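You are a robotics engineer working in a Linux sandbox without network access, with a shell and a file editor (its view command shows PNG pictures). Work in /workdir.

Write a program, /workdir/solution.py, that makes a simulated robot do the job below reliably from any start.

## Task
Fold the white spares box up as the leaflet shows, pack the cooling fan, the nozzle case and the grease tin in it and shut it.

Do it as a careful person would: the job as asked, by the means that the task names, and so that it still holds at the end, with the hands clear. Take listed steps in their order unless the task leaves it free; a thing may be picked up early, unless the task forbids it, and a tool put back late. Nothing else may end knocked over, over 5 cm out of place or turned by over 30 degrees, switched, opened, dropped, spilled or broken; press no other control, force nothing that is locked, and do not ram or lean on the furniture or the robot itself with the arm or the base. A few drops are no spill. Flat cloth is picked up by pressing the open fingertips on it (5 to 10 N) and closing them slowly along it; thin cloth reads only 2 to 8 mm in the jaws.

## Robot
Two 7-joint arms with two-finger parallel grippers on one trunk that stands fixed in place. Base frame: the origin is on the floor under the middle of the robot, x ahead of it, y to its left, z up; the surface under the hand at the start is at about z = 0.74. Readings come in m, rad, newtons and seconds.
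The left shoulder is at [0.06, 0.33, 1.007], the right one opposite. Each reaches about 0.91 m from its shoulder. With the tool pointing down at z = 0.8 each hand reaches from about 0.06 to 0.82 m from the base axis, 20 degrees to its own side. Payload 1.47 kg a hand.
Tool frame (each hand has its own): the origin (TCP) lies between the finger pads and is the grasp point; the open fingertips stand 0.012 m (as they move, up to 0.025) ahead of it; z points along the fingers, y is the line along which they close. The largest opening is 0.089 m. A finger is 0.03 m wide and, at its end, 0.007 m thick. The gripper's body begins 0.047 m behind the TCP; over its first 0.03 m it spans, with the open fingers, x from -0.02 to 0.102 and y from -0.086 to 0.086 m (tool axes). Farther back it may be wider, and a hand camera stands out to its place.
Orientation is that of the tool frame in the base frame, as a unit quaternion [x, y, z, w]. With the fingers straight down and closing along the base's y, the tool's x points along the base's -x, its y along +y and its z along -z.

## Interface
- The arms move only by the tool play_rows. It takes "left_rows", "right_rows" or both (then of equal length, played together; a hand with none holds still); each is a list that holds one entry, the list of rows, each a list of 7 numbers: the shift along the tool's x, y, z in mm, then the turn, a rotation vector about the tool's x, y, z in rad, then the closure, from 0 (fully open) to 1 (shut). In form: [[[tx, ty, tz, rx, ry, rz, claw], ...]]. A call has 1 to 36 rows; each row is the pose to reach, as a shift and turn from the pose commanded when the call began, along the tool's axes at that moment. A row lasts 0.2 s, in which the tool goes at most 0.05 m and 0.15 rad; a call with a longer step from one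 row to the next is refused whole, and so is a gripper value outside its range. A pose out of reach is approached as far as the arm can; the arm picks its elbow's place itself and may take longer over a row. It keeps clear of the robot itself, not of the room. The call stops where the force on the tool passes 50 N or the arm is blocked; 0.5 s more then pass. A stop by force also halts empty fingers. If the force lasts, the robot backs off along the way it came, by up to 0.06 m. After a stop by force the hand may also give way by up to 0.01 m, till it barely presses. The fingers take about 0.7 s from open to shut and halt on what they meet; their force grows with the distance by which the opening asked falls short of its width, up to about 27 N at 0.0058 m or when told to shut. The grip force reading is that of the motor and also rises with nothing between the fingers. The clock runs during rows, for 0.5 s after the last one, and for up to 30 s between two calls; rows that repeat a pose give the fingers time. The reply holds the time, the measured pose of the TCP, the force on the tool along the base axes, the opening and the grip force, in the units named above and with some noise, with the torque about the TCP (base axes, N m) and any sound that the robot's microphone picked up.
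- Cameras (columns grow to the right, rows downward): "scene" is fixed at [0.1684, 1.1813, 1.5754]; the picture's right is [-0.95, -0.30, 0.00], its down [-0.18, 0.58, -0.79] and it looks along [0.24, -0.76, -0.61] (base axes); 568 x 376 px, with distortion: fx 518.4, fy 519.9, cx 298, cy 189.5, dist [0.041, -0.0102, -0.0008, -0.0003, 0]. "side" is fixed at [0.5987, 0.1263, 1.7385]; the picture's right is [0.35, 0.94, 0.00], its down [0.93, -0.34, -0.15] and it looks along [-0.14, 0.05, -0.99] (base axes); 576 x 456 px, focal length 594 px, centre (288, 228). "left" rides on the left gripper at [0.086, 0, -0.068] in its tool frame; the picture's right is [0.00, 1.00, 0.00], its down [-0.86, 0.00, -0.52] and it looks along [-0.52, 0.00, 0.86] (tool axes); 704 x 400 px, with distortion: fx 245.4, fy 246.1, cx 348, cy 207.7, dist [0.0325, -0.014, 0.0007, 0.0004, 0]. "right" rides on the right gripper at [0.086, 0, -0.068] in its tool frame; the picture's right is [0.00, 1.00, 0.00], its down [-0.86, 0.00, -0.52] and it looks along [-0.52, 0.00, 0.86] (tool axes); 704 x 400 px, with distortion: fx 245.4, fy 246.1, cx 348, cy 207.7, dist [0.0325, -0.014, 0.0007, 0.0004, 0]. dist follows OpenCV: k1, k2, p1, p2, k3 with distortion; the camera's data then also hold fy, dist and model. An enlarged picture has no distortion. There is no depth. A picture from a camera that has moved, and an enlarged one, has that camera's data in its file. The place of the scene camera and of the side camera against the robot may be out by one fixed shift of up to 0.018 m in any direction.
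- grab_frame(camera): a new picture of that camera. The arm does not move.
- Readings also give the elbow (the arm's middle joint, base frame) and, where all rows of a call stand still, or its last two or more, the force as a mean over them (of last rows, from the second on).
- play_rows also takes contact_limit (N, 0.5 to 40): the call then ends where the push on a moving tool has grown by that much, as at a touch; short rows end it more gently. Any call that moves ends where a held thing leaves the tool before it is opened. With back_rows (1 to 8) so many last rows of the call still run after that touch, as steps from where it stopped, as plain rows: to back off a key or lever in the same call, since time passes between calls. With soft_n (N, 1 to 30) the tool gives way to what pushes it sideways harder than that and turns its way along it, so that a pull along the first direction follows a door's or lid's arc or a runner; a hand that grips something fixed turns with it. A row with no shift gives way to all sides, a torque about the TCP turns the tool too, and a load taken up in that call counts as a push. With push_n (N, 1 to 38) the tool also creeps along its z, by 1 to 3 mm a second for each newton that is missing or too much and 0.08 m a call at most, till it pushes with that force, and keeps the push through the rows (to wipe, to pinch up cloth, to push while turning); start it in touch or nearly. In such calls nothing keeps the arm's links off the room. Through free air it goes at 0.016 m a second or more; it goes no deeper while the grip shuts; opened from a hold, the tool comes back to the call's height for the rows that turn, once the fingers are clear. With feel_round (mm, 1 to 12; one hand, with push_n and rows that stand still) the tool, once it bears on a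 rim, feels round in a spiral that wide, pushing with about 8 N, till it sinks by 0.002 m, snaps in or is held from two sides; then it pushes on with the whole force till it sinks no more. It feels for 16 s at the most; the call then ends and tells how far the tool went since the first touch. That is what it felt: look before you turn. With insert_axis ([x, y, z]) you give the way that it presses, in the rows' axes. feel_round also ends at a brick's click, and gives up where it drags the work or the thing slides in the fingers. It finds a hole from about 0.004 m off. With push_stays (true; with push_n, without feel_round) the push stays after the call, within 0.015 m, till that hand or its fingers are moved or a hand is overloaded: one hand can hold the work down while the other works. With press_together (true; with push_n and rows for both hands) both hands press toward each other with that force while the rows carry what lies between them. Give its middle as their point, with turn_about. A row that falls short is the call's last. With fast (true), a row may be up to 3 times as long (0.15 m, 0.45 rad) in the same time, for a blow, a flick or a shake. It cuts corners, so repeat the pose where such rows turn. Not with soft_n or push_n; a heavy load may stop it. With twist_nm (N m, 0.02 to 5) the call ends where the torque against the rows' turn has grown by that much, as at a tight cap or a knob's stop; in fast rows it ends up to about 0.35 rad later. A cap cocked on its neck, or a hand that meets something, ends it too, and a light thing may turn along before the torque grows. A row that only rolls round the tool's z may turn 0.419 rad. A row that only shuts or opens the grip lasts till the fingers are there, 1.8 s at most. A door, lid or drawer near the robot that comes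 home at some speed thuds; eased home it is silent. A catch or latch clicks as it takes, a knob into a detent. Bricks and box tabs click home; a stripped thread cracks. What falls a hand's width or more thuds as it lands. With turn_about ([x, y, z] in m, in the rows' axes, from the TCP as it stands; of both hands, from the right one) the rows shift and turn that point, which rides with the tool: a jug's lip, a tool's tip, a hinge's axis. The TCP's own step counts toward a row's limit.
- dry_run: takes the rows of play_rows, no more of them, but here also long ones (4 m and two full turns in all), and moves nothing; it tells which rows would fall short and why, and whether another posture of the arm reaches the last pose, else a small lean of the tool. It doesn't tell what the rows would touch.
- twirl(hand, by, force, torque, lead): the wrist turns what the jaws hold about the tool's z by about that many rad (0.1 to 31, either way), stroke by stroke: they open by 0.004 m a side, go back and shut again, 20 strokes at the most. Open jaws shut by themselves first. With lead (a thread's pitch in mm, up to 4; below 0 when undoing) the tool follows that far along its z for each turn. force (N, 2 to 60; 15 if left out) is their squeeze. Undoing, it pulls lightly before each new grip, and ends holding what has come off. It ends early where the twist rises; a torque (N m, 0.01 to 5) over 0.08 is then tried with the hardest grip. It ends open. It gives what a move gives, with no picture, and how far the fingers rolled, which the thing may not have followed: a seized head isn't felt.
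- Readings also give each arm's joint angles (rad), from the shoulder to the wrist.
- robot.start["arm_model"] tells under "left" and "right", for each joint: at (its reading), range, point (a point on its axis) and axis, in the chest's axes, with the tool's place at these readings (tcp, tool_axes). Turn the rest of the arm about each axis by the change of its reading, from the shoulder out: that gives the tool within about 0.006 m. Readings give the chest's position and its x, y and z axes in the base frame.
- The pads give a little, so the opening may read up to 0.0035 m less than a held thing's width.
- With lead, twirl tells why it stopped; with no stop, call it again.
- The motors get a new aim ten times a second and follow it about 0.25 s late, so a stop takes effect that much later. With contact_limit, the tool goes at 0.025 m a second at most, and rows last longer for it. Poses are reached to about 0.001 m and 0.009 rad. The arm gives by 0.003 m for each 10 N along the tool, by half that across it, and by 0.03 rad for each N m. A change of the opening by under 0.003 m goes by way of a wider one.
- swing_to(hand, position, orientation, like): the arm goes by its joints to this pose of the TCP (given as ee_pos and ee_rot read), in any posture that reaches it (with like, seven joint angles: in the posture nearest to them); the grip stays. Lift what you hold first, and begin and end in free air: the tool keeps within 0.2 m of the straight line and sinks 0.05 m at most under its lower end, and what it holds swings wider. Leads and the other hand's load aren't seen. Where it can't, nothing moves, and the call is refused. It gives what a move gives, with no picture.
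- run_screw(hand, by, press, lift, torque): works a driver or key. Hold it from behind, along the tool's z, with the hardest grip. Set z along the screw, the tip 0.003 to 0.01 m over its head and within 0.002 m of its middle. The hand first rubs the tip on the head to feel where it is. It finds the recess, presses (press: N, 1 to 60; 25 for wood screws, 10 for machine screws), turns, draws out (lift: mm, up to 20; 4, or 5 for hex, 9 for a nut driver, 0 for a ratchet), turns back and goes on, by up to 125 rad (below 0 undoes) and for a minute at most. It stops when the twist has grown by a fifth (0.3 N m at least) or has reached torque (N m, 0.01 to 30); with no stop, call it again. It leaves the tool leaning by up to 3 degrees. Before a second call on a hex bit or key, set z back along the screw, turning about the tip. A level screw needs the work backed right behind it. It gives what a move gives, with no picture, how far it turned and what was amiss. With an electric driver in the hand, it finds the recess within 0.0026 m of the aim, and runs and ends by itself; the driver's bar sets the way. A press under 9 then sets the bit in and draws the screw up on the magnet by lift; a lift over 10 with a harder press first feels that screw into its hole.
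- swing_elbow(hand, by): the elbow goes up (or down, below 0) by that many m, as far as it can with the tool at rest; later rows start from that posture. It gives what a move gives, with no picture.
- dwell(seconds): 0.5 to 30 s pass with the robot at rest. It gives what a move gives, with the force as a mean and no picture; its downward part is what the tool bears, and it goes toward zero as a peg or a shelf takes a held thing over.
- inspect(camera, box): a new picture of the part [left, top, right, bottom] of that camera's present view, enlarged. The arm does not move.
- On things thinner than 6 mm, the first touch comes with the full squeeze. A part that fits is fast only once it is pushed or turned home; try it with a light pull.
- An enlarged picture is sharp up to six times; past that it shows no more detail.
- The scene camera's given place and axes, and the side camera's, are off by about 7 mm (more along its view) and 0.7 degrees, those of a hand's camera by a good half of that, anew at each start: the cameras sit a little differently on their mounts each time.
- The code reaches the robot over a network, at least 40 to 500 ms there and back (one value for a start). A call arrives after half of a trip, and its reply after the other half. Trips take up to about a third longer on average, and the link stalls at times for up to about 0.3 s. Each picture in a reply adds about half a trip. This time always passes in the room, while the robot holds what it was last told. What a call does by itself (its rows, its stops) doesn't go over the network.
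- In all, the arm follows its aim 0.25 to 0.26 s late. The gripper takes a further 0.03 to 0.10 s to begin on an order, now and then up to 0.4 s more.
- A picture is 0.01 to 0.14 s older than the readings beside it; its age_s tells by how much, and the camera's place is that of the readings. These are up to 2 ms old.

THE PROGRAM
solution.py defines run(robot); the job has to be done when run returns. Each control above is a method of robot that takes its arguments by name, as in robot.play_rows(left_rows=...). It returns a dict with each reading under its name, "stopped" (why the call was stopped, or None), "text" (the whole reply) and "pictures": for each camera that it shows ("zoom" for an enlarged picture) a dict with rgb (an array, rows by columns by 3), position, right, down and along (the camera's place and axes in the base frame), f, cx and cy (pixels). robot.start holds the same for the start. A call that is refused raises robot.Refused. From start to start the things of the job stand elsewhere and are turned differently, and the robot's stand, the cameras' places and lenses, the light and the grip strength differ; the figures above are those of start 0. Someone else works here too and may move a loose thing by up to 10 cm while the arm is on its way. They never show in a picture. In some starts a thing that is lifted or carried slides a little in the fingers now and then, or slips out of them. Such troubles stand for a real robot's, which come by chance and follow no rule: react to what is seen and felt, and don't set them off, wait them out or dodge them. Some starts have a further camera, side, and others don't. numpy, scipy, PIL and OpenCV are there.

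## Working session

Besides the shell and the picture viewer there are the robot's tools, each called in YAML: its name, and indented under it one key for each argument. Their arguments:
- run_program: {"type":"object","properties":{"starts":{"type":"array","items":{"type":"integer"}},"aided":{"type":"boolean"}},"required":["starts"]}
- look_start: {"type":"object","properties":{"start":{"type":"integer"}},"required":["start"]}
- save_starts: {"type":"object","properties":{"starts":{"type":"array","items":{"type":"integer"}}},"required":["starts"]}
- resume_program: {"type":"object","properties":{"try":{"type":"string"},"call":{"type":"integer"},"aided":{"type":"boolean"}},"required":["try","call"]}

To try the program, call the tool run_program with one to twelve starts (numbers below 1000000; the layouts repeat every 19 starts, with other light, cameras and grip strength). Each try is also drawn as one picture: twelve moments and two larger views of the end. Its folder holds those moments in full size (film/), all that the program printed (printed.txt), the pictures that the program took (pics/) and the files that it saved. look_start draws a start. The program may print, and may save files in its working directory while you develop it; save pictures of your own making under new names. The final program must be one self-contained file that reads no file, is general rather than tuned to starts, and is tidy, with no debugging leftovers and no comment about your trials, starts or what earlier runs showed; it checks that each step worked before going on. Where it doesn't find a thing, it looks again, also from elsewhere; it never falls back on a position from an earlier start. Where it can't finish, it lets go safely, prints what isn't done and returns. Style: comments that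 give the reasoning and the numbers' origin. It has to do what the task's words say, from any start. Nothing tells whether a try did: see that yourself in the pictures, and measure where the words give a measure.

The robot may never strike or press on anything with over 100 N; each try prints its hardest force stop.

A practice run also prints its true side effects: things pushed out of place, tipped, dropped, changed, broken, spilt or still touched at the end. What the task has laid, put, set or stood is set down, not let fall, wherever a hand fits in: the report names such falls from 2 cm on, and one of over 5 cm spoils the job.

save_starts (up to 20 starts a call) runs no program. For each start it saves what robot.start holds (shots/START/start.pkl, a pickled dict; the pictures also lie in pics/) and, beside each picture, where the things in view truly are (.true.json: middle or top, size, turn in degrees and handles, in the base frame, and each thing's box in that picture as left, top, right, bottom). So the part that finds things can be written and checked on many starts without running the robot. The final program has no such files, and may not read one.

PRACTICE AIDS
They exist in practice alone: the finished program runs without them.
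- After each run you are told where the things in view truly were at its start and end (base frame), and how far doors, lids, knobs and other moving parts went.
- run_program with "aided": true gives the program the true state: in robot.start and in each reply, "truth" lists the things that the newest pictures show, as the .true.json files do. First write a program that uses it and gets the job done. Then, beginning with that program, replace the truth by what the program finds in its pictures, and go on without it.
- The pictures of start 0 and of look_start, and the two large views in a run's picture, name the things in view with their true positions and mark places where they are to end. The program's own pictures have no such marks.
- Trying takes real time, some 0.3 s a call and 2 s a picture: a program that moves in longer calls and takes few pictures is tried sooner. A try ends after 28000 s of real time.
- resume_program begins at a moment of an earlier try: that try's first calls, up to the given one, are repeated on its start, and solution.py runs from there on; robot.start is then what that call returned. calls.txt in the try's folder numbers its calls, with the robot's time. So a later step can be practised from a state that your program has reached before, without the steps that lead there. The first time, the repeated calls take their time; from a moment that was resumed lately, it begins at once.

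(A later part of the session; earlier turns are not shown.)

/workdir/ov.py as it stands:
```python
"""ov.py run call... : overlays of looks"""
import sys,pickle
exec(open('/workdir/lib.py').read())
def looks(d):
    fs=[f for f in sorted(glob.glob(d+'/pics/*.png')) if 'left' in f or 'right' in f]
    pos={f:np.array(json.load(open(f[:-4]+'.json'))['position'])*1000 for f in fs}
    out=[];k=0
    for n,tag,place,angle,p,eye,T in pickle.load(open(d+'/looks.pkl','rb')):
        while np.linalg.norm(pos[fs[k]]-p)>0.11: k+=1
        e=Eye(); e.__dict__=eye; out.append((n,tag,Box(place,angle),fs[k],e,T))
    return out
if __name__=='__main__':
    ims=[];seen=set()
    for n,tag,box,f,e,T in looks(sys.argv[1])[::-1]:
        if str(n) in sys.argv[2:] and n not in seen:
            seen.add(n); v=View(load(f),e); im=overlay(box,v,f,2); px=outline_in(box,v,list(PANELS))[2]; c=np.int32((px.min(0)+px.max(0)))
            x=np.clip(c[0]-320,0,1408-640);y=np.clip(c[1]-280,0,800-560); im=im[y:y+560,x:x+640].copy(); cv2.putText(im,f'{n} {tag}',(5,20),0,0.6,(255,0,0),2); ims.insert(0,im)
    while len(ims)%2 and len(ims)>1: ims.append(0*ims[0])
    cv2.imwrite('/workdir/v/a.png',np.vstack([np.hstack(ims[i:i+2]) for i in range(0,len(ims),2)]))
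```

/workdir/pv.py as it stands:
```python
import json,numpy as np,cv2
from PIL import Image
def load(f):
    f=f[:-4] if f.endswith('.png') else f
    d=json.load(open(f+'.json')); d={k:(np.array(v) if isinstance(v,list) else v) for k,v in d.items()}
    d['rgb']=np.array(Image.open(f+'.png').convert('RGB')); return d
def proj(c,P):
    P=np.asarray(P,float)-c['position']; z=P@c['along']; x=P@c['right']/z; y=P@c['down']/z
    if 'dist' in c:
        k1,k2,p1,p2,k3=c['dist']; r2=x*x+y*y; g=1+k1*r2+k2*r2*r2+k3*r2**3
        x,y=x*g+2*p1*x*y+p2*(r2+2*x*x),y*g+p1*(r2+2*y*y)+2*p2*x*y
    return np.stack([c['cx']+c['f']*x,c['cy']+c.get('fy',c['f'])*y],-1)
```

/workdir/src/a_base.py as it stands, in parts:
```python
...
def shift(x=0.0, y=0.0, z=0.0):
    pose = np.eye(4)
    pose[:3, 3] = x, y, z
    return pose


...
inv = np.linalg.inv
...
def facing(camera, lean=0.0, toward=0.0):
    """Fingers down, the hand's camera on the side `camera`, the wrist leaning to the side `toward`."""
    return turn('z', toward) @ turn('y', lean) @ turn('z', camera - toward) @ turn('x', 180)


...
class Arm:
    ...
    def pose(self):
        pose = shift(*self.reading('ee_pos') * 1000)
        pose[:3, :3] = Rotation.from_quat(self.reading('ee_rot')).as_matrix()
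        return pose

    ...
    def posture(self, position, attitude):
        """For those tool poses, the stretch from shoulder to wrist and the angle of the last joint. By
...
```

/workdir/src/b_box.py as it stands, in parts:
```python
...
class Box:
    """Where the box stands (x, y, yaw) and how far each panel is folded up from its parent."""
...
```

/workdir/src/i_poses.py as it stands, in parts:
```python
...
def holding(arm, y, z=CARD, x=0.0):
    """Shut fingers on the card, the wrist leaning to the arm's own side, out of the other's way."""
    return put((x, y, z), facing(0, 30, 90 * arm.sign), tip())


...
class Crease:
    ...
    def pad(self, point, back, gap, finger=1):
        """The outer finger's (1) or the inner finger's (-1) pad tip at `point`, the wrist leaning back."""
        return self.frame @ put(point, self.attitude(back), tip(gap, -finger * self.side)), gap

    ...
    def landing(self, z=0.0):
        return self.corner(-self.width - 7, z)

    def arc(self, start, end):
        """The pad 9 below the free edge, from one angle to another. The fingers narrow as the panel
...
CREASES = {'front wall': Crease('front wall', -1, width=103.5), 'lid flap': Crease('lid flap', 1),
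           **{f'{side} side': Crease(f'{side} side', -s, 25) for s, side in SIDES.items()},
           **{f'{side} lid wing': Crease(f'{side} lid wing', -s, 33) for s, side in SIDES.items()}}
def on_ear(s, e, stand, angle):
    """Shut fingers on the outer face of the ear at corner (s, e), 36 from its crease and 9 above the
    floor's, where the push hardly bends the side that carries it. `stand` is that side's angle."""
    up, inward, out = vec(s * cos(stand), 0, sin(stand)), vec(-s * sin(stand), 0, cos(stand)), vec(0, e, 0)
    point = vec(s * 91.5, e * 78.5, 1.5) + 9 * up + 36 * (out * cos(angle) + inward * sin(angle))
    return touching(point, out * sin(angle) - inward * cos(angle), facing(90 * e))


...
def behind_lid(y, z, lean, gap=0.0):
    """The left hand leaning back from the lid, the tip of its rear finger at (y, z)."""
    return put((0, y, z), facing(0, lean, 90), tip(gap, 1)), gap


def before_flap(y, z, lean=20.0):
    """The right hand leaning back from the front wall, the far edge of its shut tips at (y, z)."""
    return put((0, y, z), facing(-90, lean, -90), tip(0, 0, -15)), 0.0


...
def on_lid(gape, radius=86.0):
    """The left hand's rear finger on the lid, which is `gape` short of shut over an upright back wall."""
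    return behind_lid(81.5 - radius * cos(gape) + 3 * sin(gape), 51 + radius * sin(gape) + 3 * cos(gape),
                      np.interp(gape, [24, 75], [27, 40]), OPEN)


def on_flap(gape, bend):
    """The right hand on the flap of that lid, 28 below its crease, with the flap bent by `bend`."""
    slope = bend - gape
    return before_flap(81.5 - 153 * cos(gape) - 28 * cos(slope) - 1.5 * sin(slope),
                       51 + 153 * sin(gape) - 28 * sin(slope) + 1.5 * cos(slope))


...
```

```bash
cd /workdir; cut -c1-190 runs/047_start16/log.txt | grep -v '^.*ease' | head -48; sed -n '26,50p' runs/047_start16/joints.txt | tr -s ' '
```

```text
===== survey call 0 t 0.0 [ 0.6 -0.4 -0.3  2.2 -0.1  1.4 -2.7] [ 0.6 -0.1 -0.1  2.1 -0.   1.2 -2.6]
17 t36 survey [(344, 363), (335, 400), (286, 381), (390, 417), (340, 394), (283, 318)] [-0.   0.2 -0.2  1.1 -2.9 -3.4] [-0.  -0.1 -0.4  4.3  1.2  0.3] 
===== fold_sides call 17 t 35.7 [-0.1 -0.6 -0.3  2.2 -0.2  1.5 -0.3] [ 0.5 -0.8 -0.6  2.2 -0.4  1.7  0. ]
19 t49 look right -150 0 358/387 [370.7 208.3  16.7] err [-0.3 -0.7 -0.3] 
21 t54 look right None 0 287/348 [370.5 208.8  16.7] err [-0.5 -0.2 -0.3] 
28 t67 look left 130 0 317/361 [372.1 210.3  16.9] err [ 0.1 -0.7 -0.1] 
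28 t67 hold [-0.7  0.9 -0.2] [ 0.1 -1.4 33. ] 
32 t76 landed [-56.4   0. ] [-2.1  2.5  7. ] 
33 t78 edge [-50.8   0.2] [-4.3  0.5  9.2] 
34 t80 lift [-39.1   7.7] [-0.4  0.   0.9] 
   STOP stopped in row 4 (left hand): the arm was blocked (hand on something outside); the commanded pose is now the measured one
   TEXT left hand out of reach, approached as far as the arm can: row 4 (row 4: the arm would meet the robot's body; short by 0.003 m and 0.07 rad)
38 t86 look left 130 0 315/360 [371.8 210.4  16.9] err [-0.2 -0.6 -0.1] 
41 t93 landed [-58.    0.2] [-2.   2.   6.3] 
42 t96 edge [-53.7   0.4] [-4.8  0.5  8.8] 
43 t97 lift [-41.8   7.6] [ 0.7  0.8 -0.2] 
44 t100 roll [-29.9   7.3] [-4.2  2.2 11. ] 
45 t103 up [-14.5  35.8] [ 0.9 -1.3 -0.3] 
48 t107 look left 130 0 317/364 [371.6 210.1  16.8] err [-0.4 -0.9 -0.2] 
51 t114 landed [-57.7  -0.1] [-0.8  0.4  6.1] 
52 t116 edge [-51.4   0.3] [-3.1  1.1 11.5] 
53 t118 lift [-37.9   8.8] [-0.6 -0.5  0.1] 
54 t120 roll [-26.8  12.3] [-3.  -1.6  3.5] 
55 t122 up [-12.8  38.6] [-0.1  0.3 -0.6] 
58 t127 look left 130 0 319/362 [371.5 210.1  16.8] err [-0.5 -0.9 -0.2] 
61 t134 landed [-57.2   0.1] [-0.5  1.2  4.5] 
62 t136 edge [-49.8   0.5] [-4.8 -0.2  7.3] 
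63 t138 lift [-46.8   5.3] [-8.  -0.6 -0.7] ls=6
   STOP stopped in row 4 (right hand): the force on the tool passed its limit at 50 N (the readings are from after the stop); the commanded pose is now the me
   TEXT left hand out of reach, approached as far as the arm can: row 4 (row 4: joint 5 at its end (1 is at the shoulder); short by 0.002 m and 0.035 rad)
67 t145 look left 130 0 342/365 [380.3 213.4  12.4] err [-0.7 -0.6  0.4] 
72 t155 landed [-57.4   0. ] [-2.   0.8  4.6] ls=1
73 t158 edge [-55.    0.4] [-8.1  2.9 14.1] 
74 t159 lift [-40.5   9. ] [ 0.1 -0.5 -0.4] 
75 t161 roll [-28.2  12.4] [-0.3 -1.   3.3] 
76 t163 up [-14.2  38.4] [-0.4 -0.2 -0.3] 
79 t167 look left 130 0 334/362 [380.5 213.6  12.4] err [-0.5 -0.4  0.4] 
===== end call 79 t 167.2 [-1.5  0.7  1.9  2.2  2.5 -1.3 -0.6] [0.2 0.7 0.7 2.1 0.3 0.2 0.1]
35 t81.5 play_ L [287 213 762] [ 42 -14 -11 180 26 3 114] [ 47 354 1303] R [390 146 764] [ 13 39 39 119 19 13 7] [ 262 -249 1209]
36 t84.0 play_ L [287 214 850] [ 21 -46 5 178 15 37 123] [-108 389 1247] R [390 145 764] [ 13 39 39 119 19 13 7] [ 262 -249 1209]
37 t86.2 play_ L [336 334 970] [ 6 -40 -6 150 -4 70 110] [ -90 351 1268] R [390 145 764] [ 13 39 39 119 19 13 7] [ 262 -249 1209]
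39 t89.9 play_ L [263 206 824] [ 21 -37 20 174 9 40 139] [ -72 360 1272] R [390 145 764] [ 13 39 39 119 19 13 7] [ 262 -249 1209]
40 t91.6 play_ L [262 204 761] [ 15 -17 25 177 7 18 143] [ 14 319 1297] R [390 145 764] [ 13 39 39 119 19 13 7] [ 262 -249 1209]
41 t93.3 play_ L [262 205 756] [ 14 -15 25 176 6 17 142] [ 25 314 1301] R [390 145 764] [ 13 39 39 119 19 13 7] [ 262 -249 1209]
42 t95.5 play_ L [266 205 756] [ 13 -14 25 176 6 17 142] [ 31 314 1304] R [390 145 764] [ 13 39 39 119 19 13 7] [ 262 -249 1209]
43 t97.2 play_ L [277 209 764] [ 12 -16 25 175 5 19 141] [ 26 316 1302] R [390 145 764] [ 13 39 39 119 19 13 7] [ 262 -249 1209]
44 t99.9 play_ L [288 213 763] [ 26 -8 19 170 111 1 39] [ 60 311 1303] R [390 145 764] [ 13 39 39 119 19 13 7] [ 262 -249 1209]
45 t102.7 play_ L [303 216 792] [ 92 -21 -51 166 111 -19 29] [ 103 401 1293] R [390 145 764] [ 13 39 39 119 19 13 7] [ 262 -249 1209]
46 t104.7 play_ L [303 217 852] [ 95 -39 -51 160 123 -39 14] [ 113 485 1256] R [390 145 764] [ 13 39 39 119 19 13 7] [ 262 -249 1209]
47 t107.0 play_ L [336 336 969] [100 -52 -63 131 135 -82 -16] [ 143 534 1206] R [390 145 764] [ 13 39 39 119 19 13 7] [ 262 -249 1209]
49 t110.9 play_ L [262 204 827] [129 -23 -77 149 139 -45 16] [ 166 377 1284] R [390 145 764] [ 13 39 39 119 19 13 7] [ 262 -249 1209]
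50 t112.5 play_ L [262 205 760] [ 157 -21 -106 153 127 -32 29] [ 189 327 1277] R [390 145 764] [ 13 39 39 119 19 13 7] [ 262 -249 1209]
51 t114.2 play_ L [262 205 756] [ 158 -22 -107 153 126 -32 29] [ 190 327 1273] R [390 145 764] [ 13 39 39 119 19 13 7] [ 262 -249 1209]
52 t116.5 play_ L [268 206 756] [ 157 -23 -107 153 125 -33 27] [ 198 334 1272] R [390 145 764] [ 13 39 39 119 19 13 7] [ 262 -249 1209]
53 t118.2 play_ L [281 210 765] [ 153 -23 -105 151 126 -35 24] [ 195 342 1270] R [390 145 764] [ 13 39 39 119 19 13 7] [ 262 -249 1209]
54 t120.2 play_ L [291 214 768] [ 76 -9 -43 162 144 -4 -9] [ 91 346 1303] R [390 145 764] [ 13 39 39 119 19 13 7] [ 262 -249 1209]
55 t122.4 play_ L [304 219 794] [ 79 -16 -48 160 142 -13 -10] [ 88 384 1298] R [390 145 764] [ 13 39 39 119 19 13 7] [ 262 -249 1209]
56 t124.3 play_ L [304 219 848] [ 75 -28 -42 157 145 -27 -15] [ 68 434 1285] R [390 145 764] [ 13 39 39 119 19 13 7] [ 262 -249 1209]
57 t126.6 play_ L [333 334 972] [ 85 -31 -63 128 151 -70 -36] [ 95 467 1268] R [390 145 764] [ 13 39 39 119 19 13 7] [ 262 -249 1209]
59 t130.3 play_ L [263 205 826] [ 95 -3 -53 146 166 -37 -18] [ 102 310 1302] R [390 145 764] [ 13 39 39 119 19 13 7] [ 262 -249 1209]
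60 t131.9 play_ L [264 206 758] [ 59 10 -21 147 176 -23 -29] [ 129 252 1284] R [390 145 764] [ 13 39 39 119 19 13 7] [ 262 -249 1209]
61 t133.6 play_ L [262 205 756] [ 57 10 -20 147 177 -22 -30] [ 131 256 1287] R [390 145 764] [ 13 39 39 119 19 13 7] [ 262 -249 1209]
62 t135.9 play_ L [269 208 756] [ 53 11 -18 146 178 -23 -33] [ 135 257 1285] R [390 145 764] [ 13 39 39 119 19 13 7] [ 262 -249 1209]
```

View /workdir/runs/047_start16/film.png

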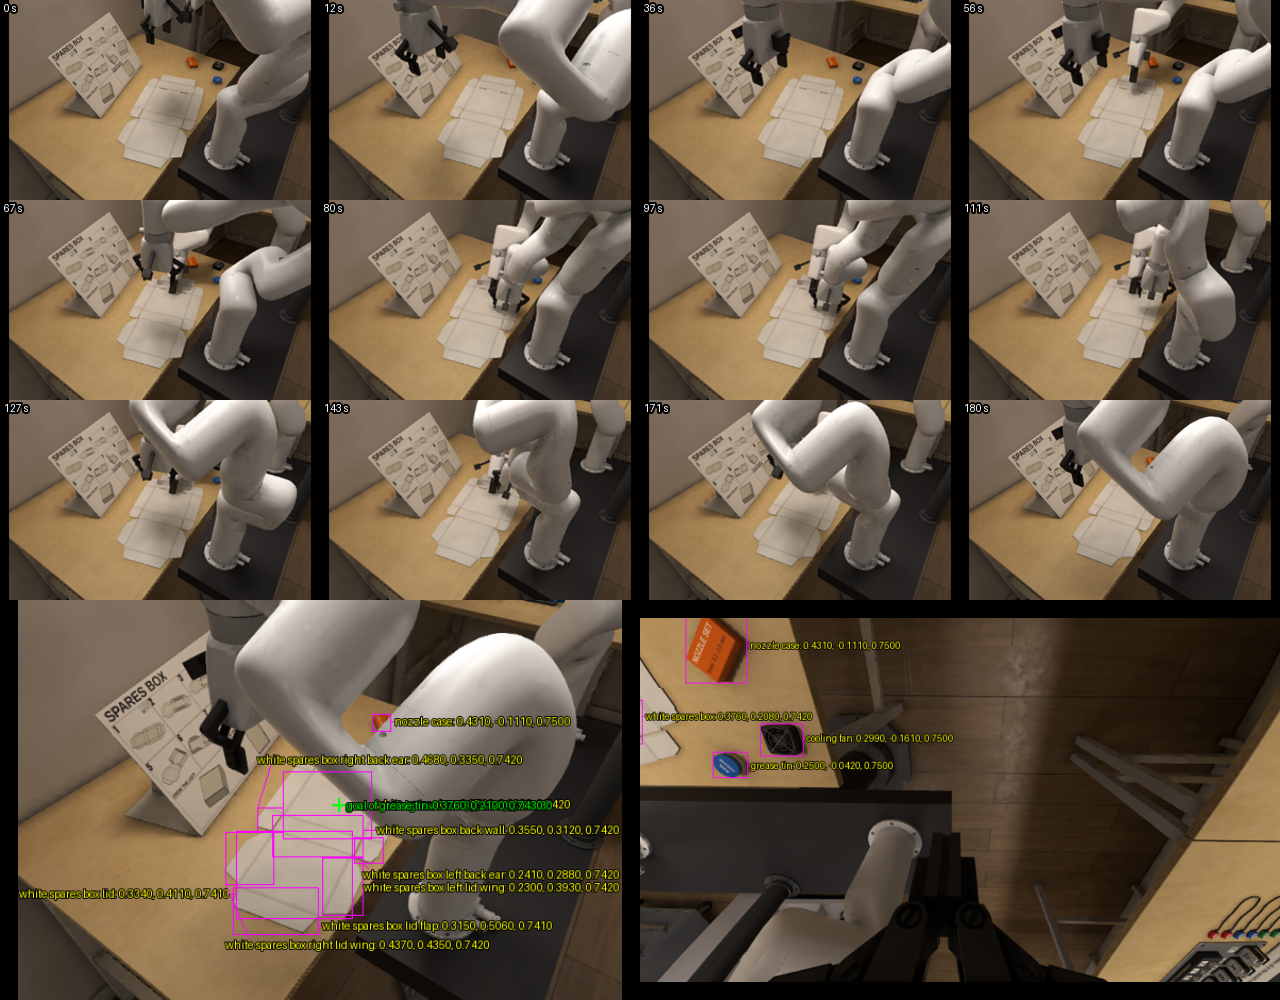

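```bash
cd /workdir; for s in 3 7 13; do echo "--- $s"; grep -E 'landed|edge|lift|roll|up \[|STOP|TEXT|goal|ease|drag' runs/047_start$s/log.txt | sed -E 's/\{.*//; s/ +/ /g; s/ t[0-9]+ / /' | cut -c1-150 | awk '/landed/{printf "\n"} /STOP|TEXT|goal|ease|drag/{printf "\n"} {printf "%s | ", $0}'; echo; done; tail -14 runs/047_start3/log.txt | cut -c1-200
```

```text
--- 3

19 ease 0.69  | 
31 landed [-57.1 0.5] [-2.2 0.9 6. ]  | 32 edge [-49.1 0.5] [-4.9 0.1 8.6]  | 33 lift [-48.4 4.8] [-7.1 -2.2 -1.4] ls=5 | 34 roll [-48.6 5.8] [-10. -0.4 0.6]  | 35 up [-34.2 35. ] [-8.1 1.4 2. ] ls=45 | 
44 landed [-59.6 -0.1] [-0.7 -0.4 3. ] lbe=-29 lfe=-29 ls=91 | 45 edge [-48. 0.4] [-9.6 2.6 0.5]  | 46 lift [-47.2 5. ] [-8.8 2.5 -0.5] rs=5 | 47 roll [-47.3 6.8] [-9.7 -0.2 0.5]  | 48 up [-34.5 34.5] [-8. -1.5 1.6] rs=43 | 
--- 7

19 ease -0.46  | 
19 goal [378. 98. 0.]  | 
26 drag from [-2. -0.6 6. ] [-0.1 -1. 6.7]  | 
27 drag to [2.6 0.3 4.5] [-5.5 -0.8 9.1]  | 
32 ease 0.16  | 
44 landed [-56.5 -0.1] [-4.4 1.3 13.9]  | 45 edge [-55.4 0.1] [-8.2 3.9 19.5]  | 46 lift [-38.6 10. ] [ 0.6 0.2 -0.5]  | 47 roll [-25.6 12.3] [-3.2 0.9 5.5]  | 48 up [-10.8 39.4] [-0.1 -0.9 -0.7]  | 
54 landed [-57.6 0.1] [-2.1 0.9 9. ]  | 55 edge [-57.3 0.2] [-8.5 1.5 17.2]  | 56 lift [-38.9 10. ] [-0.3 0.9 -0.5]  | 57 roll [-25.6 11.9] [-3.3 0.5 9.3]  | 58 up [-9.6 39.6] [ 0.1 0.1 -0.7]  | 
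64 landed [-57.2 0.1] [-3.5 2.7 11.4]  | 65 edge [-56.6 0.2] [-9. 4.9 22.3]  | 66 lift [-40.8 10.7] [-0.3 -0.1 0.1]  | 67 roll [-23.3 13.4] [-0.8 -0.4 0.2]  | 68 up [-10.7 42.6] [ 0.6 -0.1 0.4]  | 
74 landed [-56.4 0.3] [-1.5 2.7 6.2]  | 75 edge [-50.9 0.2] [-7.4 0.2 12.1]  | 76 lift [-48.6 6.7] [-7.8 -2.7 -0.8] ls=7 | 77 roll [-48.3 9.2] [-9.6 -0.4 -1.9] ls=9 | 78 up [-35.6 35.9] [-8.2 1.6 1.5] ls=44 | 
87 landed [-59.2 -0.5] [-0.7 -0.2 3.5] lbe=-26 lfe=-26 ls=91 | 88 edge [-47.9 0.4] [-5. -0.3 3.6]  | 89 lift [-46.8 6.1] [-9.3 0.6 0. ] rs=7 | 90 roll [-46.4 8.4] [-10.7 0.3 -1.3]  | 91 up [-33.6 35.7] [-9. -0. 1.5] rs=44 | 
--- 13

19 ease -0.35  | 
19 goal [370. 234. 0.]  | 
27 drag from [-2.8 -2. 6.6] [-0.4 -0.9 6.1]  | 
28 drag to [2.2 0.1 6.5] [-4.3 0. 9.6]  | 
33 ease -0.43  | 
33 goal [370. 234. 3.]  | 
40 drag from [-2.8 -1.9 8.1] [-0.9 0.5 6.5]  | 
41 drag to [2.7 1.8 5. ] [-3.9 0.3 8.6]  | 
46 ease 0.02  | 
59 landed [-56.6 -0. ] [-2.2 -0.1 6.6]  | 60 edge [-53.3 0.4] [-7.4 -0.4 12.7]  | 61 lift [-40.1 8.6] [-0.1 0.2 0. ]  | 62 roll [-28.9 11.9] [-5.1 1.4 9.5]  | 63 up [-13.9 37.8] [-0.9 0.6 0.3]  | 
69 landed [-56.5 0. ] [-2.5 2.1 6.5]  | 70 edge [-51.9 0.3] [-7.9 -0.4 12.6]  | 71 lift [-47.4 7. ] [-8. 1.1 -0.2] ls=8 | 72 roll [-46.9 9.1] [-12.3 3.7 0. ]  | 73 up [-33.2 38.2] [-7.3 0.6 1.7] ls=46 | 
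83 landed [-56.6 0. ] [-0.9 0.2 4.6] lbe=-25 lfe=-25 ls=90 | 84 edge [-48.8 0.5] [-10.6 0.9 0.7]  | 85 lift [-48.5 5.6] [-9.2 1. -1. ] rs=6 | 86 roll [-48.4 7.7] [-8.4 -0.7 -0.7]  | 87 up [-35.7 36. ] [-7.4 -1.1 2.5] rs=44 | 
149 landed [-110.3 0.5] [-0.7 0.9 5.3] lfe=99 ls=91 | 150 edge [-103.6 0.5] [-4.1 -0.4 7.5]  | 151 lift [-102.3 4.2] [-6. -0.8 -0.4]  | 152 roll [-103. 5.5] [-7.7 0.1 -0.6] fw=2 | 153 up [-82.9 58.7] [-5.4 1.8 1.2] fw=22 iw=13 wt=14 | 
 TEXT heard: click, click | 
188 ease 0.37  | 
 STOP stopped in row 5 (right hand): the arm was blocked (hand on something outside); the commanded pose is now the measured one | 
===== fold_ears call 53 t 188.0 [-0.1  0.1  0.5  1.9 -0.   1.1  2.1] [ 0.2  0.6  0.2  2.   0.8  0.6 -0.4]
57 t214 ear held [ 0.7 -0.2  0.3] rbe=164 rfe=-11 rs=78
60 t218 look left 70 0 246/317 [536.   33.9   8.3] err [-0.  -1.1  0.3] ls 91/91 lfe -45/-29 lbe -29/-29 rs 78/78 rfe -6/-11 rbe 97/98
64 t244 ear held [ 0.4  0.1 -0.3] lbe=161 ls=84 rbe=98
67 t249 look left 70 0 253/307 [536.4  34.5   8.3] err [ 0.4 -0.5  0.3] ls 84/84 lfe -45/-29 lbe 96/96 rs 78/78 rfe -10/-11 rbe 98/98
72 t261 look left None 0 211/330 [532.3  31.2   7.7] err [ 0.3 -0.8 -0.3] ls 86/84 lfe -44/-29 lbe 96/96 rs 78/78 rfe -11/-11 rbe 98/98
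78 t274 look right -110 0 261/321 [533.8  30.    7.6] err [-0.2  0.  -0.4] ls 84/84 lfe -42/-29 lbe 95/96 rs 78/78 rfe -11/-11 rbe 99/98
78 t274 hold [ 0.3  0.2 -0.1] [ 0.4  1.2 29.7] lbe=96
82 t300 ear held [ 0.  -0.6 -0.3] rfe=166 rs=76
85 t304 look right -70 0 267/343 [533.9  29.9   7.6] err [-0.1 -0.1 -0.4] ls 84/84 lfe -41/-29 lbe 95/96 rs 75/76 rfe 99/100 rbe 100/98
91 t318 look right -70 0 259/334 [532.3  28.6   6.8] err [ 0.3 -0.4 -0.2] ls 84/84 lfe -38/-29 lbe 95/96 rs 86/87 rfe 100/100 rbe 100/98
97 t331 look right -70 0 278/338 [530.1  27.3   5.4] err [ 0.1 -0.7  0.4] ls 84/84 lfe -33/-29 lbe 95/96 rs 86/87 rfe 100/100 rbe 100/98
103 t344 look right -70 0 280/342 [525.7  25.7   3.3] err [-0.3 -0.3  0.3] ls 84/84 lfe -32/-29 lbe 94/96 rs 86/87 rfe 100/100 rbe 100/98
===== end call 103 t 344.3 [-0.3  0.6  0.8  2.2  0.4  0.2  0. ] [ 0.   0.4  0.6  1.6 -0.2  1.2  2.2]
```

```bash
cd /workdir; cat > kin.py <<'E'
import pickle,re,numpy as np
from scipy.spatial.transform import Rotation as Ro
M=pickle.load(open('/workdir/shots/11/start.pkl','rb'))['arm_model']
def fk(side,q):
    m=M[side];T=np.eye(4);pts=[]
    for a,p,x,v in zip(m['at'],m['point'],m['axis'],np.radians(q)):
        p=np.array(p)*1000+[0,0,1007]; pts.append(T[:3,:3]@p+T[:3,3])
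        S=np.eye(4);S[:3,:3]=Ro.from_rotvec(np.array(x)*(v-a)).as_matrix();S[:3,3]=p-S[:3,:3]@p;T=T@S
    return pts
def swivel(side,q):
    p=fk(side,q);s,e,w=p[0],p[3],p[5];u=(w-s)/np.linalg.norm(w-s);d=e-s-u*((e-s)@u);up=np.array([0,0,1])-u*u[2];up/=np.linalg.norm(up)
    return np.degrees(np.arctan2(d@np.cross(up,u),d@up))
def rows(d):
    for l in open(d+'/joints.txt'):
        v=[np.array(x.split(),float) for x in re.findall(r'\[([^\]]*)\]',l)]
        yield int(l.split()[0]),v
if __name__=='__main__':
    import sys
    a,b=int(sys.argv[3]),int(sys.argv[4]);k=0 if sys.argv[2]=='left' else 3;last=None
    for n,v in rows(sys.argv[1]):
        if a<=n<=b and (last is None or abs(v[k+1]-last).max()>int(sys.argv[5]) ):
            print(n,*v[k].astype(int),'|',*v[k+1].astype(int),'| sw %.0f'%swivel(sys.argv[2],v[k+1])); last=v[k+1]
E
python kin.py runs/047_start13 left 17 200 12; echo; python kin.py runs/047_start13 right 17 200 12
```

```text
17 321 472 1090 | -6 -37 -15 128 -9 88 -19 | sw 16
22 508 464 854 | -4 30 -24 98 25 83 -73 | sw -12
28 373 474 766 | -8 15 -29 138 39 55 -68 | sw -7
31 318 471 1091 | -10 -37 -13 128 -8 88 -20 | sw 14
35 440 474 852 | -5 17 -28 118 27 74 -65 | sw -8
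41 360 472 766 | -9 13 -29 141 39 53 -67 | sw -6
44 319 466 1090 | -12 -37 -10 129 -6 88 -20 | sw 11
54 391 371 970 | -25 -28 16 142 8 65 67 | sw -10
57 272 284 826 | -1 -50 25 180 23 45 85 | sw -21
58 272 283 762 | 33 -24 -36 180 -48 21 129 | sw 14
62 300 279 767 | 47 -28 -70 180 -29 12 88 | sw 27
64 313 276 851 | 34 -53 -50 175 -28 41 96 | sw 41
65 393 370 969 | 43 -37 -42 140 -25 70 97 | sw 31
67 272 284 825 | 33 -51 -29 179 -34 48 121 | sw 25
68 273 284 762 | 33 -24 -36 180 -48 21 129 | sw 14
72 282 284 766 | 41 -33 -75 182 -57 16 104 | sw 33
73 295 282 795 | 39 -46 -68 179 -52 30 106 | sw 42
74 336 273 787 | 65 -20 -60 162 -31 35 115 | sw 17
76 271 281 864 | 42 -65 -35 176 -38 63 122 | sw 40
77 394 373 970 | 54 -44 -50 139 -33 76 105 | sw 42
81 481 251 825 | 127 -21 -114 130 -27 50 109 | sw 19
82 481 249 761 | 137 -30 -126 130 -40 44 118 | sw 24
87 462 253 793 | 120 -32 -114 130 -24 51 107 | sw 29
88 424 256 786 | 106 -12 -99 151 -27 26 112 | sw 12
90 481 247 862 | 119 -17 -105 128 -20 55 107 | sw 17
91 394 369 971 | 57 -46 -51 139 -35 76 106 | sw 45
93 515 311 833 | 114 -27 -109 128 -34 48 108 | sw 26
94 517 310 772 | 124 -33 -122 128 -45 42 116 | sw 28
95 448 275 776 | 116 -23 -111 143 -40 35 118 | sw 21
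97 453 342 863 | 76 -23 -76 140 -30 49 102 | sw 23
98 383 309 969 | 59 -43 -45 142 -30 74 113 | sw 38
100 256 349 834 | 32 -65 -49 176 -48 68 110 | sw 50
101 255 349 773 | 34 -48 -64 179 -63 49 114 | sw 42
102 313 297 777 | 63 -33 -70 168 -55 39 126 | sw 31
104 325 359 860 | 46 -52 -55 162 -46 63 111 | sw 46
105 383 308 972 | 59 -43 -45 141 -30 75 113 | sw 39
110 380 288 870 | 73 -76 -80 147 -47 69 25 | sw 77
113 378 285 769 | 77 -76 -100 149 -63 58 25 | sw 75
186 320 471 1088 | 55 -65 -41 124 -39 109 19 | sw 79

17 321 -471 1089 | 29 -48 -35 127 -25 95 1 | sw -47
18 280 150 970 | 95 13 -32 103 8 67 -175 | sw 8
20 328 211 864 | 119 36 -58 116 64 28 33 | sw 30
21 331 218 856 | 123 42 -60 116 69 24 54 | sw 35
24 331 216 770 | 113 49 -47 112 85 18 42 | sw 34
28 369 169 766 | 96 41 -45 114 91 39 -12 | sw 28
32 370 84 971 | 121 42 -88 103 42 79 114 | sw 47
34 348 185 855 | 114 32 -56 119 76 28 23 | sw 26
37 348 185 770 | 105 42 -45 116 94 26 8 | sw 28
41 373 169 765 | 95 42 -44 114 89 41 -14 | sw 28
45 379 87 971 | 118 42 -86 100 43 80 111 | sw 47
47 364 174 872 | 110 29 -56 118 72 34 12 | sw 24
50 361 176 771 | 100 41 -45 115 92 33 -3 | sw 28
109 322 -471 1089 | 53 -63 -41 124 -38 107 18 | sw -76
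118 354 127 970 | 51 14 7 99 -2 67 157 | sw -2
120 492 131 831 | 45 39 3 84 -2 57 147 | sw -2
124 421 117 865 | 49 26 2 100 -1 54 151 | sw -1
125 363 169 972 | 55 22 4 87 -2 70 159 | sw -2
127 490 174 842 | 48 46 2 71 -1 64 149 | sw -1
131 362 170 971 | 57 22 3 87 -1 71 158 | sw -1
133 224 169 827 | 66 21 6 114 -3 45 173 | sw -2
135 296 203 779 | 63 35 4 100 -3 45 167 | sw -2
137 289 137 864 | 60 17 4 114 -2 50 164 | sw -1
138 362 168 970 | 57 22 3 88 -1 70 158 | sw -1
140 236 211 846 | 67 27 6 102 -3 51 173 | sw -3
144 359 166 969 | 57 21 2 89 -1 70 158 | sw -1
147 353 90 826 | 44 16 11 123 -6 35 71 | sw -3
152 350 97 764 | 30 27 22 124 7 26 51 | sw -10
154 366 207 849 | 45 29 16 103 -6 38 71 | sw -8
156 355 130 970 | 51 15 7 98 -2 67 157 | sw -2
160 339 33 876 | 46 -3 5 143 25 25 38 | sw 0
161 344 50 822 | 45 8 7 140 102 18 -37 | sw -1
163 362 166 801 | 62 25 -1 121 56 12 16 | sw 0
164 363 167 783 | 79 34 -23 106 24 38 50 | sw 13
174 361 160 834 | 80 31 -25 101 17 52 56 | sw 13
181 356 130 970 | 95 19 -43 98 14 69 146 | sw 14
189 395 393 869 | 69 56 -10 60 27 38 57 | sw 8
194 397 396 766 | 66 65 -3 61 30 23 50 | sw 3
196 317 -471 1094 | 32 -50 -36 126 -27 97 4 | sw -51
```

```bash
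cd /workdir; sed -n '/^19[1-6] /p' runs/047_start13/joints.txt | tr -s ' ' | sed 's/L.*R/R/'; python kin.py runs/047_start7 right 108 125 3; grep -E '^(19|32) .*look' runs/047_start7/log.txt runs/047_start13/log.txt | cut -c1-120;  grep -E '^(33|46) .*look' runs/047_start13/log.txt | cut -c1-120
cat > t10.py <<'E'
exec(open('lib.py').read())
import kin
M=kin.M
class R: last={'left_ee_pos':[0,0,0],'left_ee_rot':[0,1,0,0],'right_ee_pos':[0,0,0],'right_ee_rot':[0,1,0,0]}
L,Rr=Arm(R,'left'),Arm(R,'right')
def FK(side,q):
    m=M[side];T=np.eye(4);pts=[]
    for a,p,x,v in zip(m['at'],m['point'],m['axis'],q):
        p=np.array(p)*1000+[0,0,1007]; pts.append(T[:3,:3]@p+T[:3,3])
        S=np.eye(4);S[:3,:3]=Rotation.from_rotvec(np.array(x)*(v-a)).as_matrix();S[:3,3]=p-S[:3,:3]@p;T=T@S
    t=shift(*np.array(m['tcp'])*1000+[0,0,1007]);t[:3,:3]=np.array(m['tool_axes']).T
    return T@t,pts
def sw(p):
    s,e,w=p[0],p[3],p[5];u=(w-s)/np.linalg.norm(w-s);d=e-s-u*((e-s)@u);up=np.array([0,0,1])-u*u[2];up/=np.linalg.norm(up)
    return np.degrees(np.arctan2(d@np.cross(up,u),d@up))
def IK(arm,pose,s,q0=None):
    out=pose[:3,3]-arm.shoulder
    if q0 is None:
        q0=np.radians([-arm.sign*np.degrees(np.arctan2(out[1],out[0])),-23,0,120,0,86,-arm.sign*arm.posture(pose[:3,3],pose)[1]])
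    def f(q):
        T,p=FK(arm.side,q);d=inv(pose)@T
        return np.r_[d[:3,3],200*Rotation.from_matrix(d[:3,:3]).as_rotvec(),sw(p)-s]
    r=least_squares(f,q0,xtol=1e-4); return r.x,r.cost
if __name__=='__main__':
  for place in((440,30,0),(470,230,0)):
    B=Box(place).pose;print(place)
    c=CREASES
    ops=[(L,'look',shift(0,130,230)@facing(90)),(L,'ls land',c['left side'].landing()),(L,'ls 58',c['left side'].arc(58,60)[0][0]),(L,'rs land',c['right side'].landing()),(L,'lw land',c['left lid wing'].landing()),(L,'flap',c['lid flap'].landing()),(L,'hold',holding(L,35)),(L,'under',behind_lid(330,30,45)[0]),(L,'onlid',on_lid(24)[0]),
     (Rr,'look',shift(0,-110,230)@facing(-90)),(Rr,'hold',holding(Rr,-55)),(Rr,'hold170',holding(Rr,170)),(Rr,'ear l',on_ear(-1,-1,88,-45)),(Rr,'fw land',c['front wall'].landing()),(Rr,'lead40',c['front wall'].pad((-45,0,72),40,48,-1)[0]),(Rr,'lead18',c['front wall'].pad((35,0,32),18,48,-1)[0]),(Rr,'flap',on_flap(24,100)[0]),(Rr,'stop',before_flap(-84,44,30)[0])]
    for arm,n,p in ops:
        s=''
        for w in(-45,-25,0,25,45):
            q,cost=IK(arm,B@p,w);q=np.degrees(q);q=(q+180)%360-180
            s+=' | %4d %4d %4d %4d'%(q[3],q[4],q[5],q[6]) if cost<1 else ' |        ---         '
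        print('%s %-8s st %3d'%(arm.side[0],n,arm.posture((B@p)[:3,3],B@p)[0]),s)
E
python t10.py
```

```text
191 t555.8 play_ R [395 392 834] [69 59 -9 61 28 34 56] [ 168 -74 1118]
192 t558.4 play_ R [395 391 770] [68 65 -6 60 28 29 53] [ 174 -65 1084]
193 t560.5 play_ R [397 397 764] [67 67 -5 59 29 26 51] [ 178 -64 1074]
194 t562.7 play_ R [397 396 766] [66 65 -3 61 30 23 50] [ 180 -66 1082]
195 t564.8 play_ R [396 396 837] [67 58 -6 63 28 29 53] [ 169 -77 1116]
196 t570.5 play_ R [ 317 -471 1094] [ 32 -50 -36 126 -27 97 4] [ -92 -462 1228]
108 355 39 764 | 36 19 18 135 104 8 -40 | sw -6
112 351 33 782 | 36 14 19 139 90 8 -23 | sw -5
113 321 -469 1090 | -1 -38 -18 128 -11 89 -15 | sw -20
120 343 -12 976 | -24 -23 65 124 22 68 131 | sw 24
122 322 -466 1086 | -6 -37 -15 129 -9 87 -17 | sw -16
runs/047_start7/log.txt:19 t55 look right -150 0 384/386 [359.  105.4 -19.6] err [ 1.  -0.6 -0.6] 
runs/047_start7/log.txt:32 t95 look right -150 0 299/309 [368.5 103.5 -11. ] err [ 0.5 -0.5  0. ] 
runs/047_start13/log.txt:19 t53 look right -150 0 377/387 [370.4 272.6 -35.6] err [ 0.4 -0.4  0.4] 
33 t97 look right -150 0 16/316 [379.6 236.3  -0.8] err [ 10.6 -13.7  17.2] 
33 t97 look right -150 120 282/299 [368.9 249.4 -17.9] err [-0.1 -0.6  0.1] 
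46 t132 look right -150 0 300/309 [371.8 241.5  -8.4] err [-0.2 -0.5  0.6] 
(440, 30, 0)
l look     st 399  |  124   38   75   82 |  126   23   67   95 |  127    0   62  114 |  126  -23   67  133 |  124  -38   75  145
l ls land  st 303  |  142   65   44   95 |  144   43   29  109 |  147  -13   21  151 |  143  -56   36 -178 |  141  -72   53 -169
l ls 58    st 298  |  143   63   39   92 |  146   39   24  108 |  147  -23   20  154 |  143  -61   37 -179 |  142  -75   54 -171
l rs land  st 504  |   97   52   64   85 |   99   32   53   95 |  101    0   47  115 |   99  -31   53  135 |   97  -51   63  146
l lw land  st 198  |  161   75   41   56 |  163   59   24   66 |  168  -14   12  117 |  162  -66   29  153 |  161  -79   47  160
l flap     st 296  |  142   73   52  -48 |  144   57   35  -39 |  149   14   20   -9 |  146  -45   28   34 |  143  -66   44   47
l hold     st 328  |  134   94   67  -40 |  134   85   50  -40 |  136   68   28  -34 |  142   18   10    0 |  138  -51   18   52
l under    st 370  |  127   73   97  -77 |  128   62   81  -71 |  130   44   63  -60 |  133   18   50  -40 |  133   -7   48  -20
l onlid    st 330  |  135   84   68  -32 |  135   73   51  -29 |  138   51   31  -16 |  142    0   19   19 |  139  -44   27   51
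r look     st 433  |  116  -39   76  154 |  118  -23   67  141 |  119    0   63  123 |  118   23   67  104 |  116   39   76   92
r hold     st 344  |  134  -55   17   60 |  138   17    8    5 |  133   69   26  -30 |  131   86   48  -36 |  131   96   65  -35
r hold170  st 479  |  103  -55   22   78 |  107   -9   11   47 |  103   55   21    2 |  101   80   39   -6 |  100   94   54   -7
r ear l    st 291  |  144  -64   51 -177 |  147  -45   36  170 |  150    0   25  137 |  147   45   36  104 |  144   64   51   92
r fw land  st 341  |  134  -67   45   75 |  136  -46   29   63 |  139    9   20   23 |  135   54   34   -9 |  133   72   50  -18
r lead40   st 306  |  146  -15   18   15 |  145   37   23  -23 |  141   67   42  -42 |  139   82   64  -48 |  139   91   82  -49
r lead18   st 357  |  132  -56   34   67 |  135  -24   21   45 |  134   37   24    0 |  130   67   43  -17 |  129   80   59  -22
r flap     st 352  |  134  -45   38  150 |  137  -14   28  128 |  135   33   32   93 |  132   60   49   75 |  131   74   65   69
r stop     st 325  |  140  -44   21  139 |  143   12   15   97 |  138   60   30   63 |  136   79   51   54 |  135   90   69   52
(470, 230, 0)
l look     st 395  |  125   38   75   54 |  127   22   67   66 |  128    0   62   85 |  127  -23   67  104 |  125  -38   75  117
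l ls land  st 219  |  157   74   42   58 |  159   57   24   69 |  164  -14   13  119 |  158  -64   30  155 |  157  -78   48  162
l ls 58    st 218  |  157   75   40   53 |  160   57   23   64 |  164  -11   12  113 |  159  -64   28  150 |  157  -78   45  158
l rs land  st 467  |  107   52   60   62 |  109   32   48   74 |  111   -2   43   97 |  109  -35   50  119 |  107  -55   62  130
l lw land  st 248  |  151   76   44   16 |  153   61   27   25 |  158    0   12   69 |  153  -61   27  112 |  151  -76   44  121
l flap     st 378  |  126   67   56  -68 |  128   49   41  -59 |  131   11   29  -32 |  130  -35   35    1 |  127  -58   48   15
l hold     st 341  |  133   81   77  -61 |  134   69   60  -57 |  136   49   41  -45 |  139    9   28  -17 |  138  -30   32   11
l under    st 523  |   90   63  105  -77 |   91   49   93  -71 |   94   30   81  -59 |   95    7   75  -44 |   95  -10   75  -31
l onlid    st 340  |  133   73   79  -54 |  135   61   62  -49 |  137   39   45  -34 |  140    3   35   -8 |  138  -28   40   15
r look     st 572  |   76  -41   83  160 |   78  -23   76  151 |   79    0   73  137 |   78   23   76  124 |   76   41   83  115
r hold     st 482  |  103  -50   22   71 |  107   -3   13   39 |  102   54   24    0 |  100   79   41   -9 |  100   93   56  -10
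r hold170  st 655  |        ---          |        ---          |        ---          |        ---          |        ---         
r ear l    st 471  |  106  -56   58 -175 |  108  -35   46  172 |  110    0   39  149 |  108   35   46  126 |  106   56   58  114
r fw land  st 484  |  102  -59   51   82 |  104  -36   39   70 |  106    3   33   44 |  104   41   41   20 |  102   62   54   10
r lead40   st 405  |  123  -35   11   50 |  123   40   12   -6 |  119   74   31  -26 |  118   91   52  -29 |  118  101   68  -27
r lead18   st 504  |   97  -50   40   74 |  100  -22   30   58 |  100   23   31   28 |   97   56   44   10 |   95   74   57    4
r flap     st 492  |  101  -45   42  161 |  104  -17   34  145 |  103   24   35  117 |  100   55   48  100 |   99   72   61   93
r stop     st 452  |  111  -48   24  158 |  114   -2   15  126 |  110   53   26   88 |  108   78   44   78 |  107   91   60   76
```

```bash
cd /workdir; grep look runs/047_start13/log.txt | tail -9 | cut -c1-200; python - <<'E'
import pickle,numpy as np
z=[pickle.load(open(f'shots/{i}/start.pkl','rb')) for i in range(19)]
print([k for k in z[0]]); print(np.ptp([s['chest position'] for s in z],0) if 'chest position' in z[0] else '')
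E
python ov.py runs/047_start13 157 182 188 190
```

```text
145 t458 look right -70 0 253/313 [371.7 237.7  -8.7] err [ 0.7 -0.3  0.3] ls 91/91 lfe 98/99 lbe 101/99 rs 91/91 rfe 99/100 rbe 100/99
157 t486 look right -110 0 160/310 [371.2 237.   -8.6] err [-0.8 -1.   0.4] fw 48/47 wt 15/15 iw -0/1 ls 91/91 lfe 98/99 lbe 101/99 rs 91/91 rfe 99/100 rbe 100/99
157 t486 look right -110 120 160/310 [371.2 237.   -8.6] err [-0.8 -1.   0.4] fw 48/47 wt 15/15 iw -0/1 ls 91/91 lfe 98/99 lbe 101/99 rs 91/91 rfe 99/100 rbe 100/99
159 t492 look right -110 0 205/328 [371.6 237.1  -8.7] err [-0.4 -0.9  0.3] fw 48/47 wt 15/15 iw -0/1 ls 90/91 lfe 97/99 lbe 101/99 rs 91/91 rfe 99/100 rbe 100/99
182 t536 look right -110 0 187/331 [371.9 236.4  -8.6] err [-0.1 -0.6  0.4] fw 87/89 wt 90/90 iw 90/89 ls 90/91 lfe 90/90 lbe 101/99 rs 91/91 rfe 90/90 rbe 100/99
182 t536 look right -110 120 187/332 [371.9 236.4  -8.6] err [-0.1 -0.6  0.4] fw 87/89 wt 90/90 iw 90/89 ls 90/91 lfe 90/90 lbe 101/99 rs 91/91 rfe 90/90 rbe 100/99
184 t541 look right -110 0 169/256 [372.  236.3  -8.7] err [ 0.  -0.7  0.3] fw 93/89 wt 90/90 iw 90/89 ls 90/91 lfe 90/90 lbe 101/99 rs 91/91 rfe 90/90 rbe 100/99
188 t548 look right -150 0 152/228 [370.1 236.2  -8.7] err [ 0.1 -0.8  0.3] fw 93/89 wt 90/90 iw 90/89 ls 90/91 lfe 90/90 lbe 101/99 rs 91/91 rfe 90/90 rbe 100/99
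190 t553 look right None 0 179/208 [370.8 236.7  -8.5] err [ 0.8 -0.3  0.5] fw 93 wt 90/90 iw 90/89 ls 91/91 lfe 90 lbe 98/99 rs 91/91 rfe 90 rbe 99/99
['stopped', 'text', 'clock', 'left_ee_pos', 'left_ee_rot', 'left_ft_force', 'left_moment', 'left_grip_width', 'left_grip_force', 'left_joint angles', 'left_elbow', 'right_ee_pos', 'right_ee_rot', 'right_ft_force', 'right_moment', 'right_grip_width', 'right_grip_force', 'right_joint angles', 'right_elbow', 'chest position', 'chest axes', 'pictures', 'arm_model']
[0.0004 0.0003 0.0005]
```

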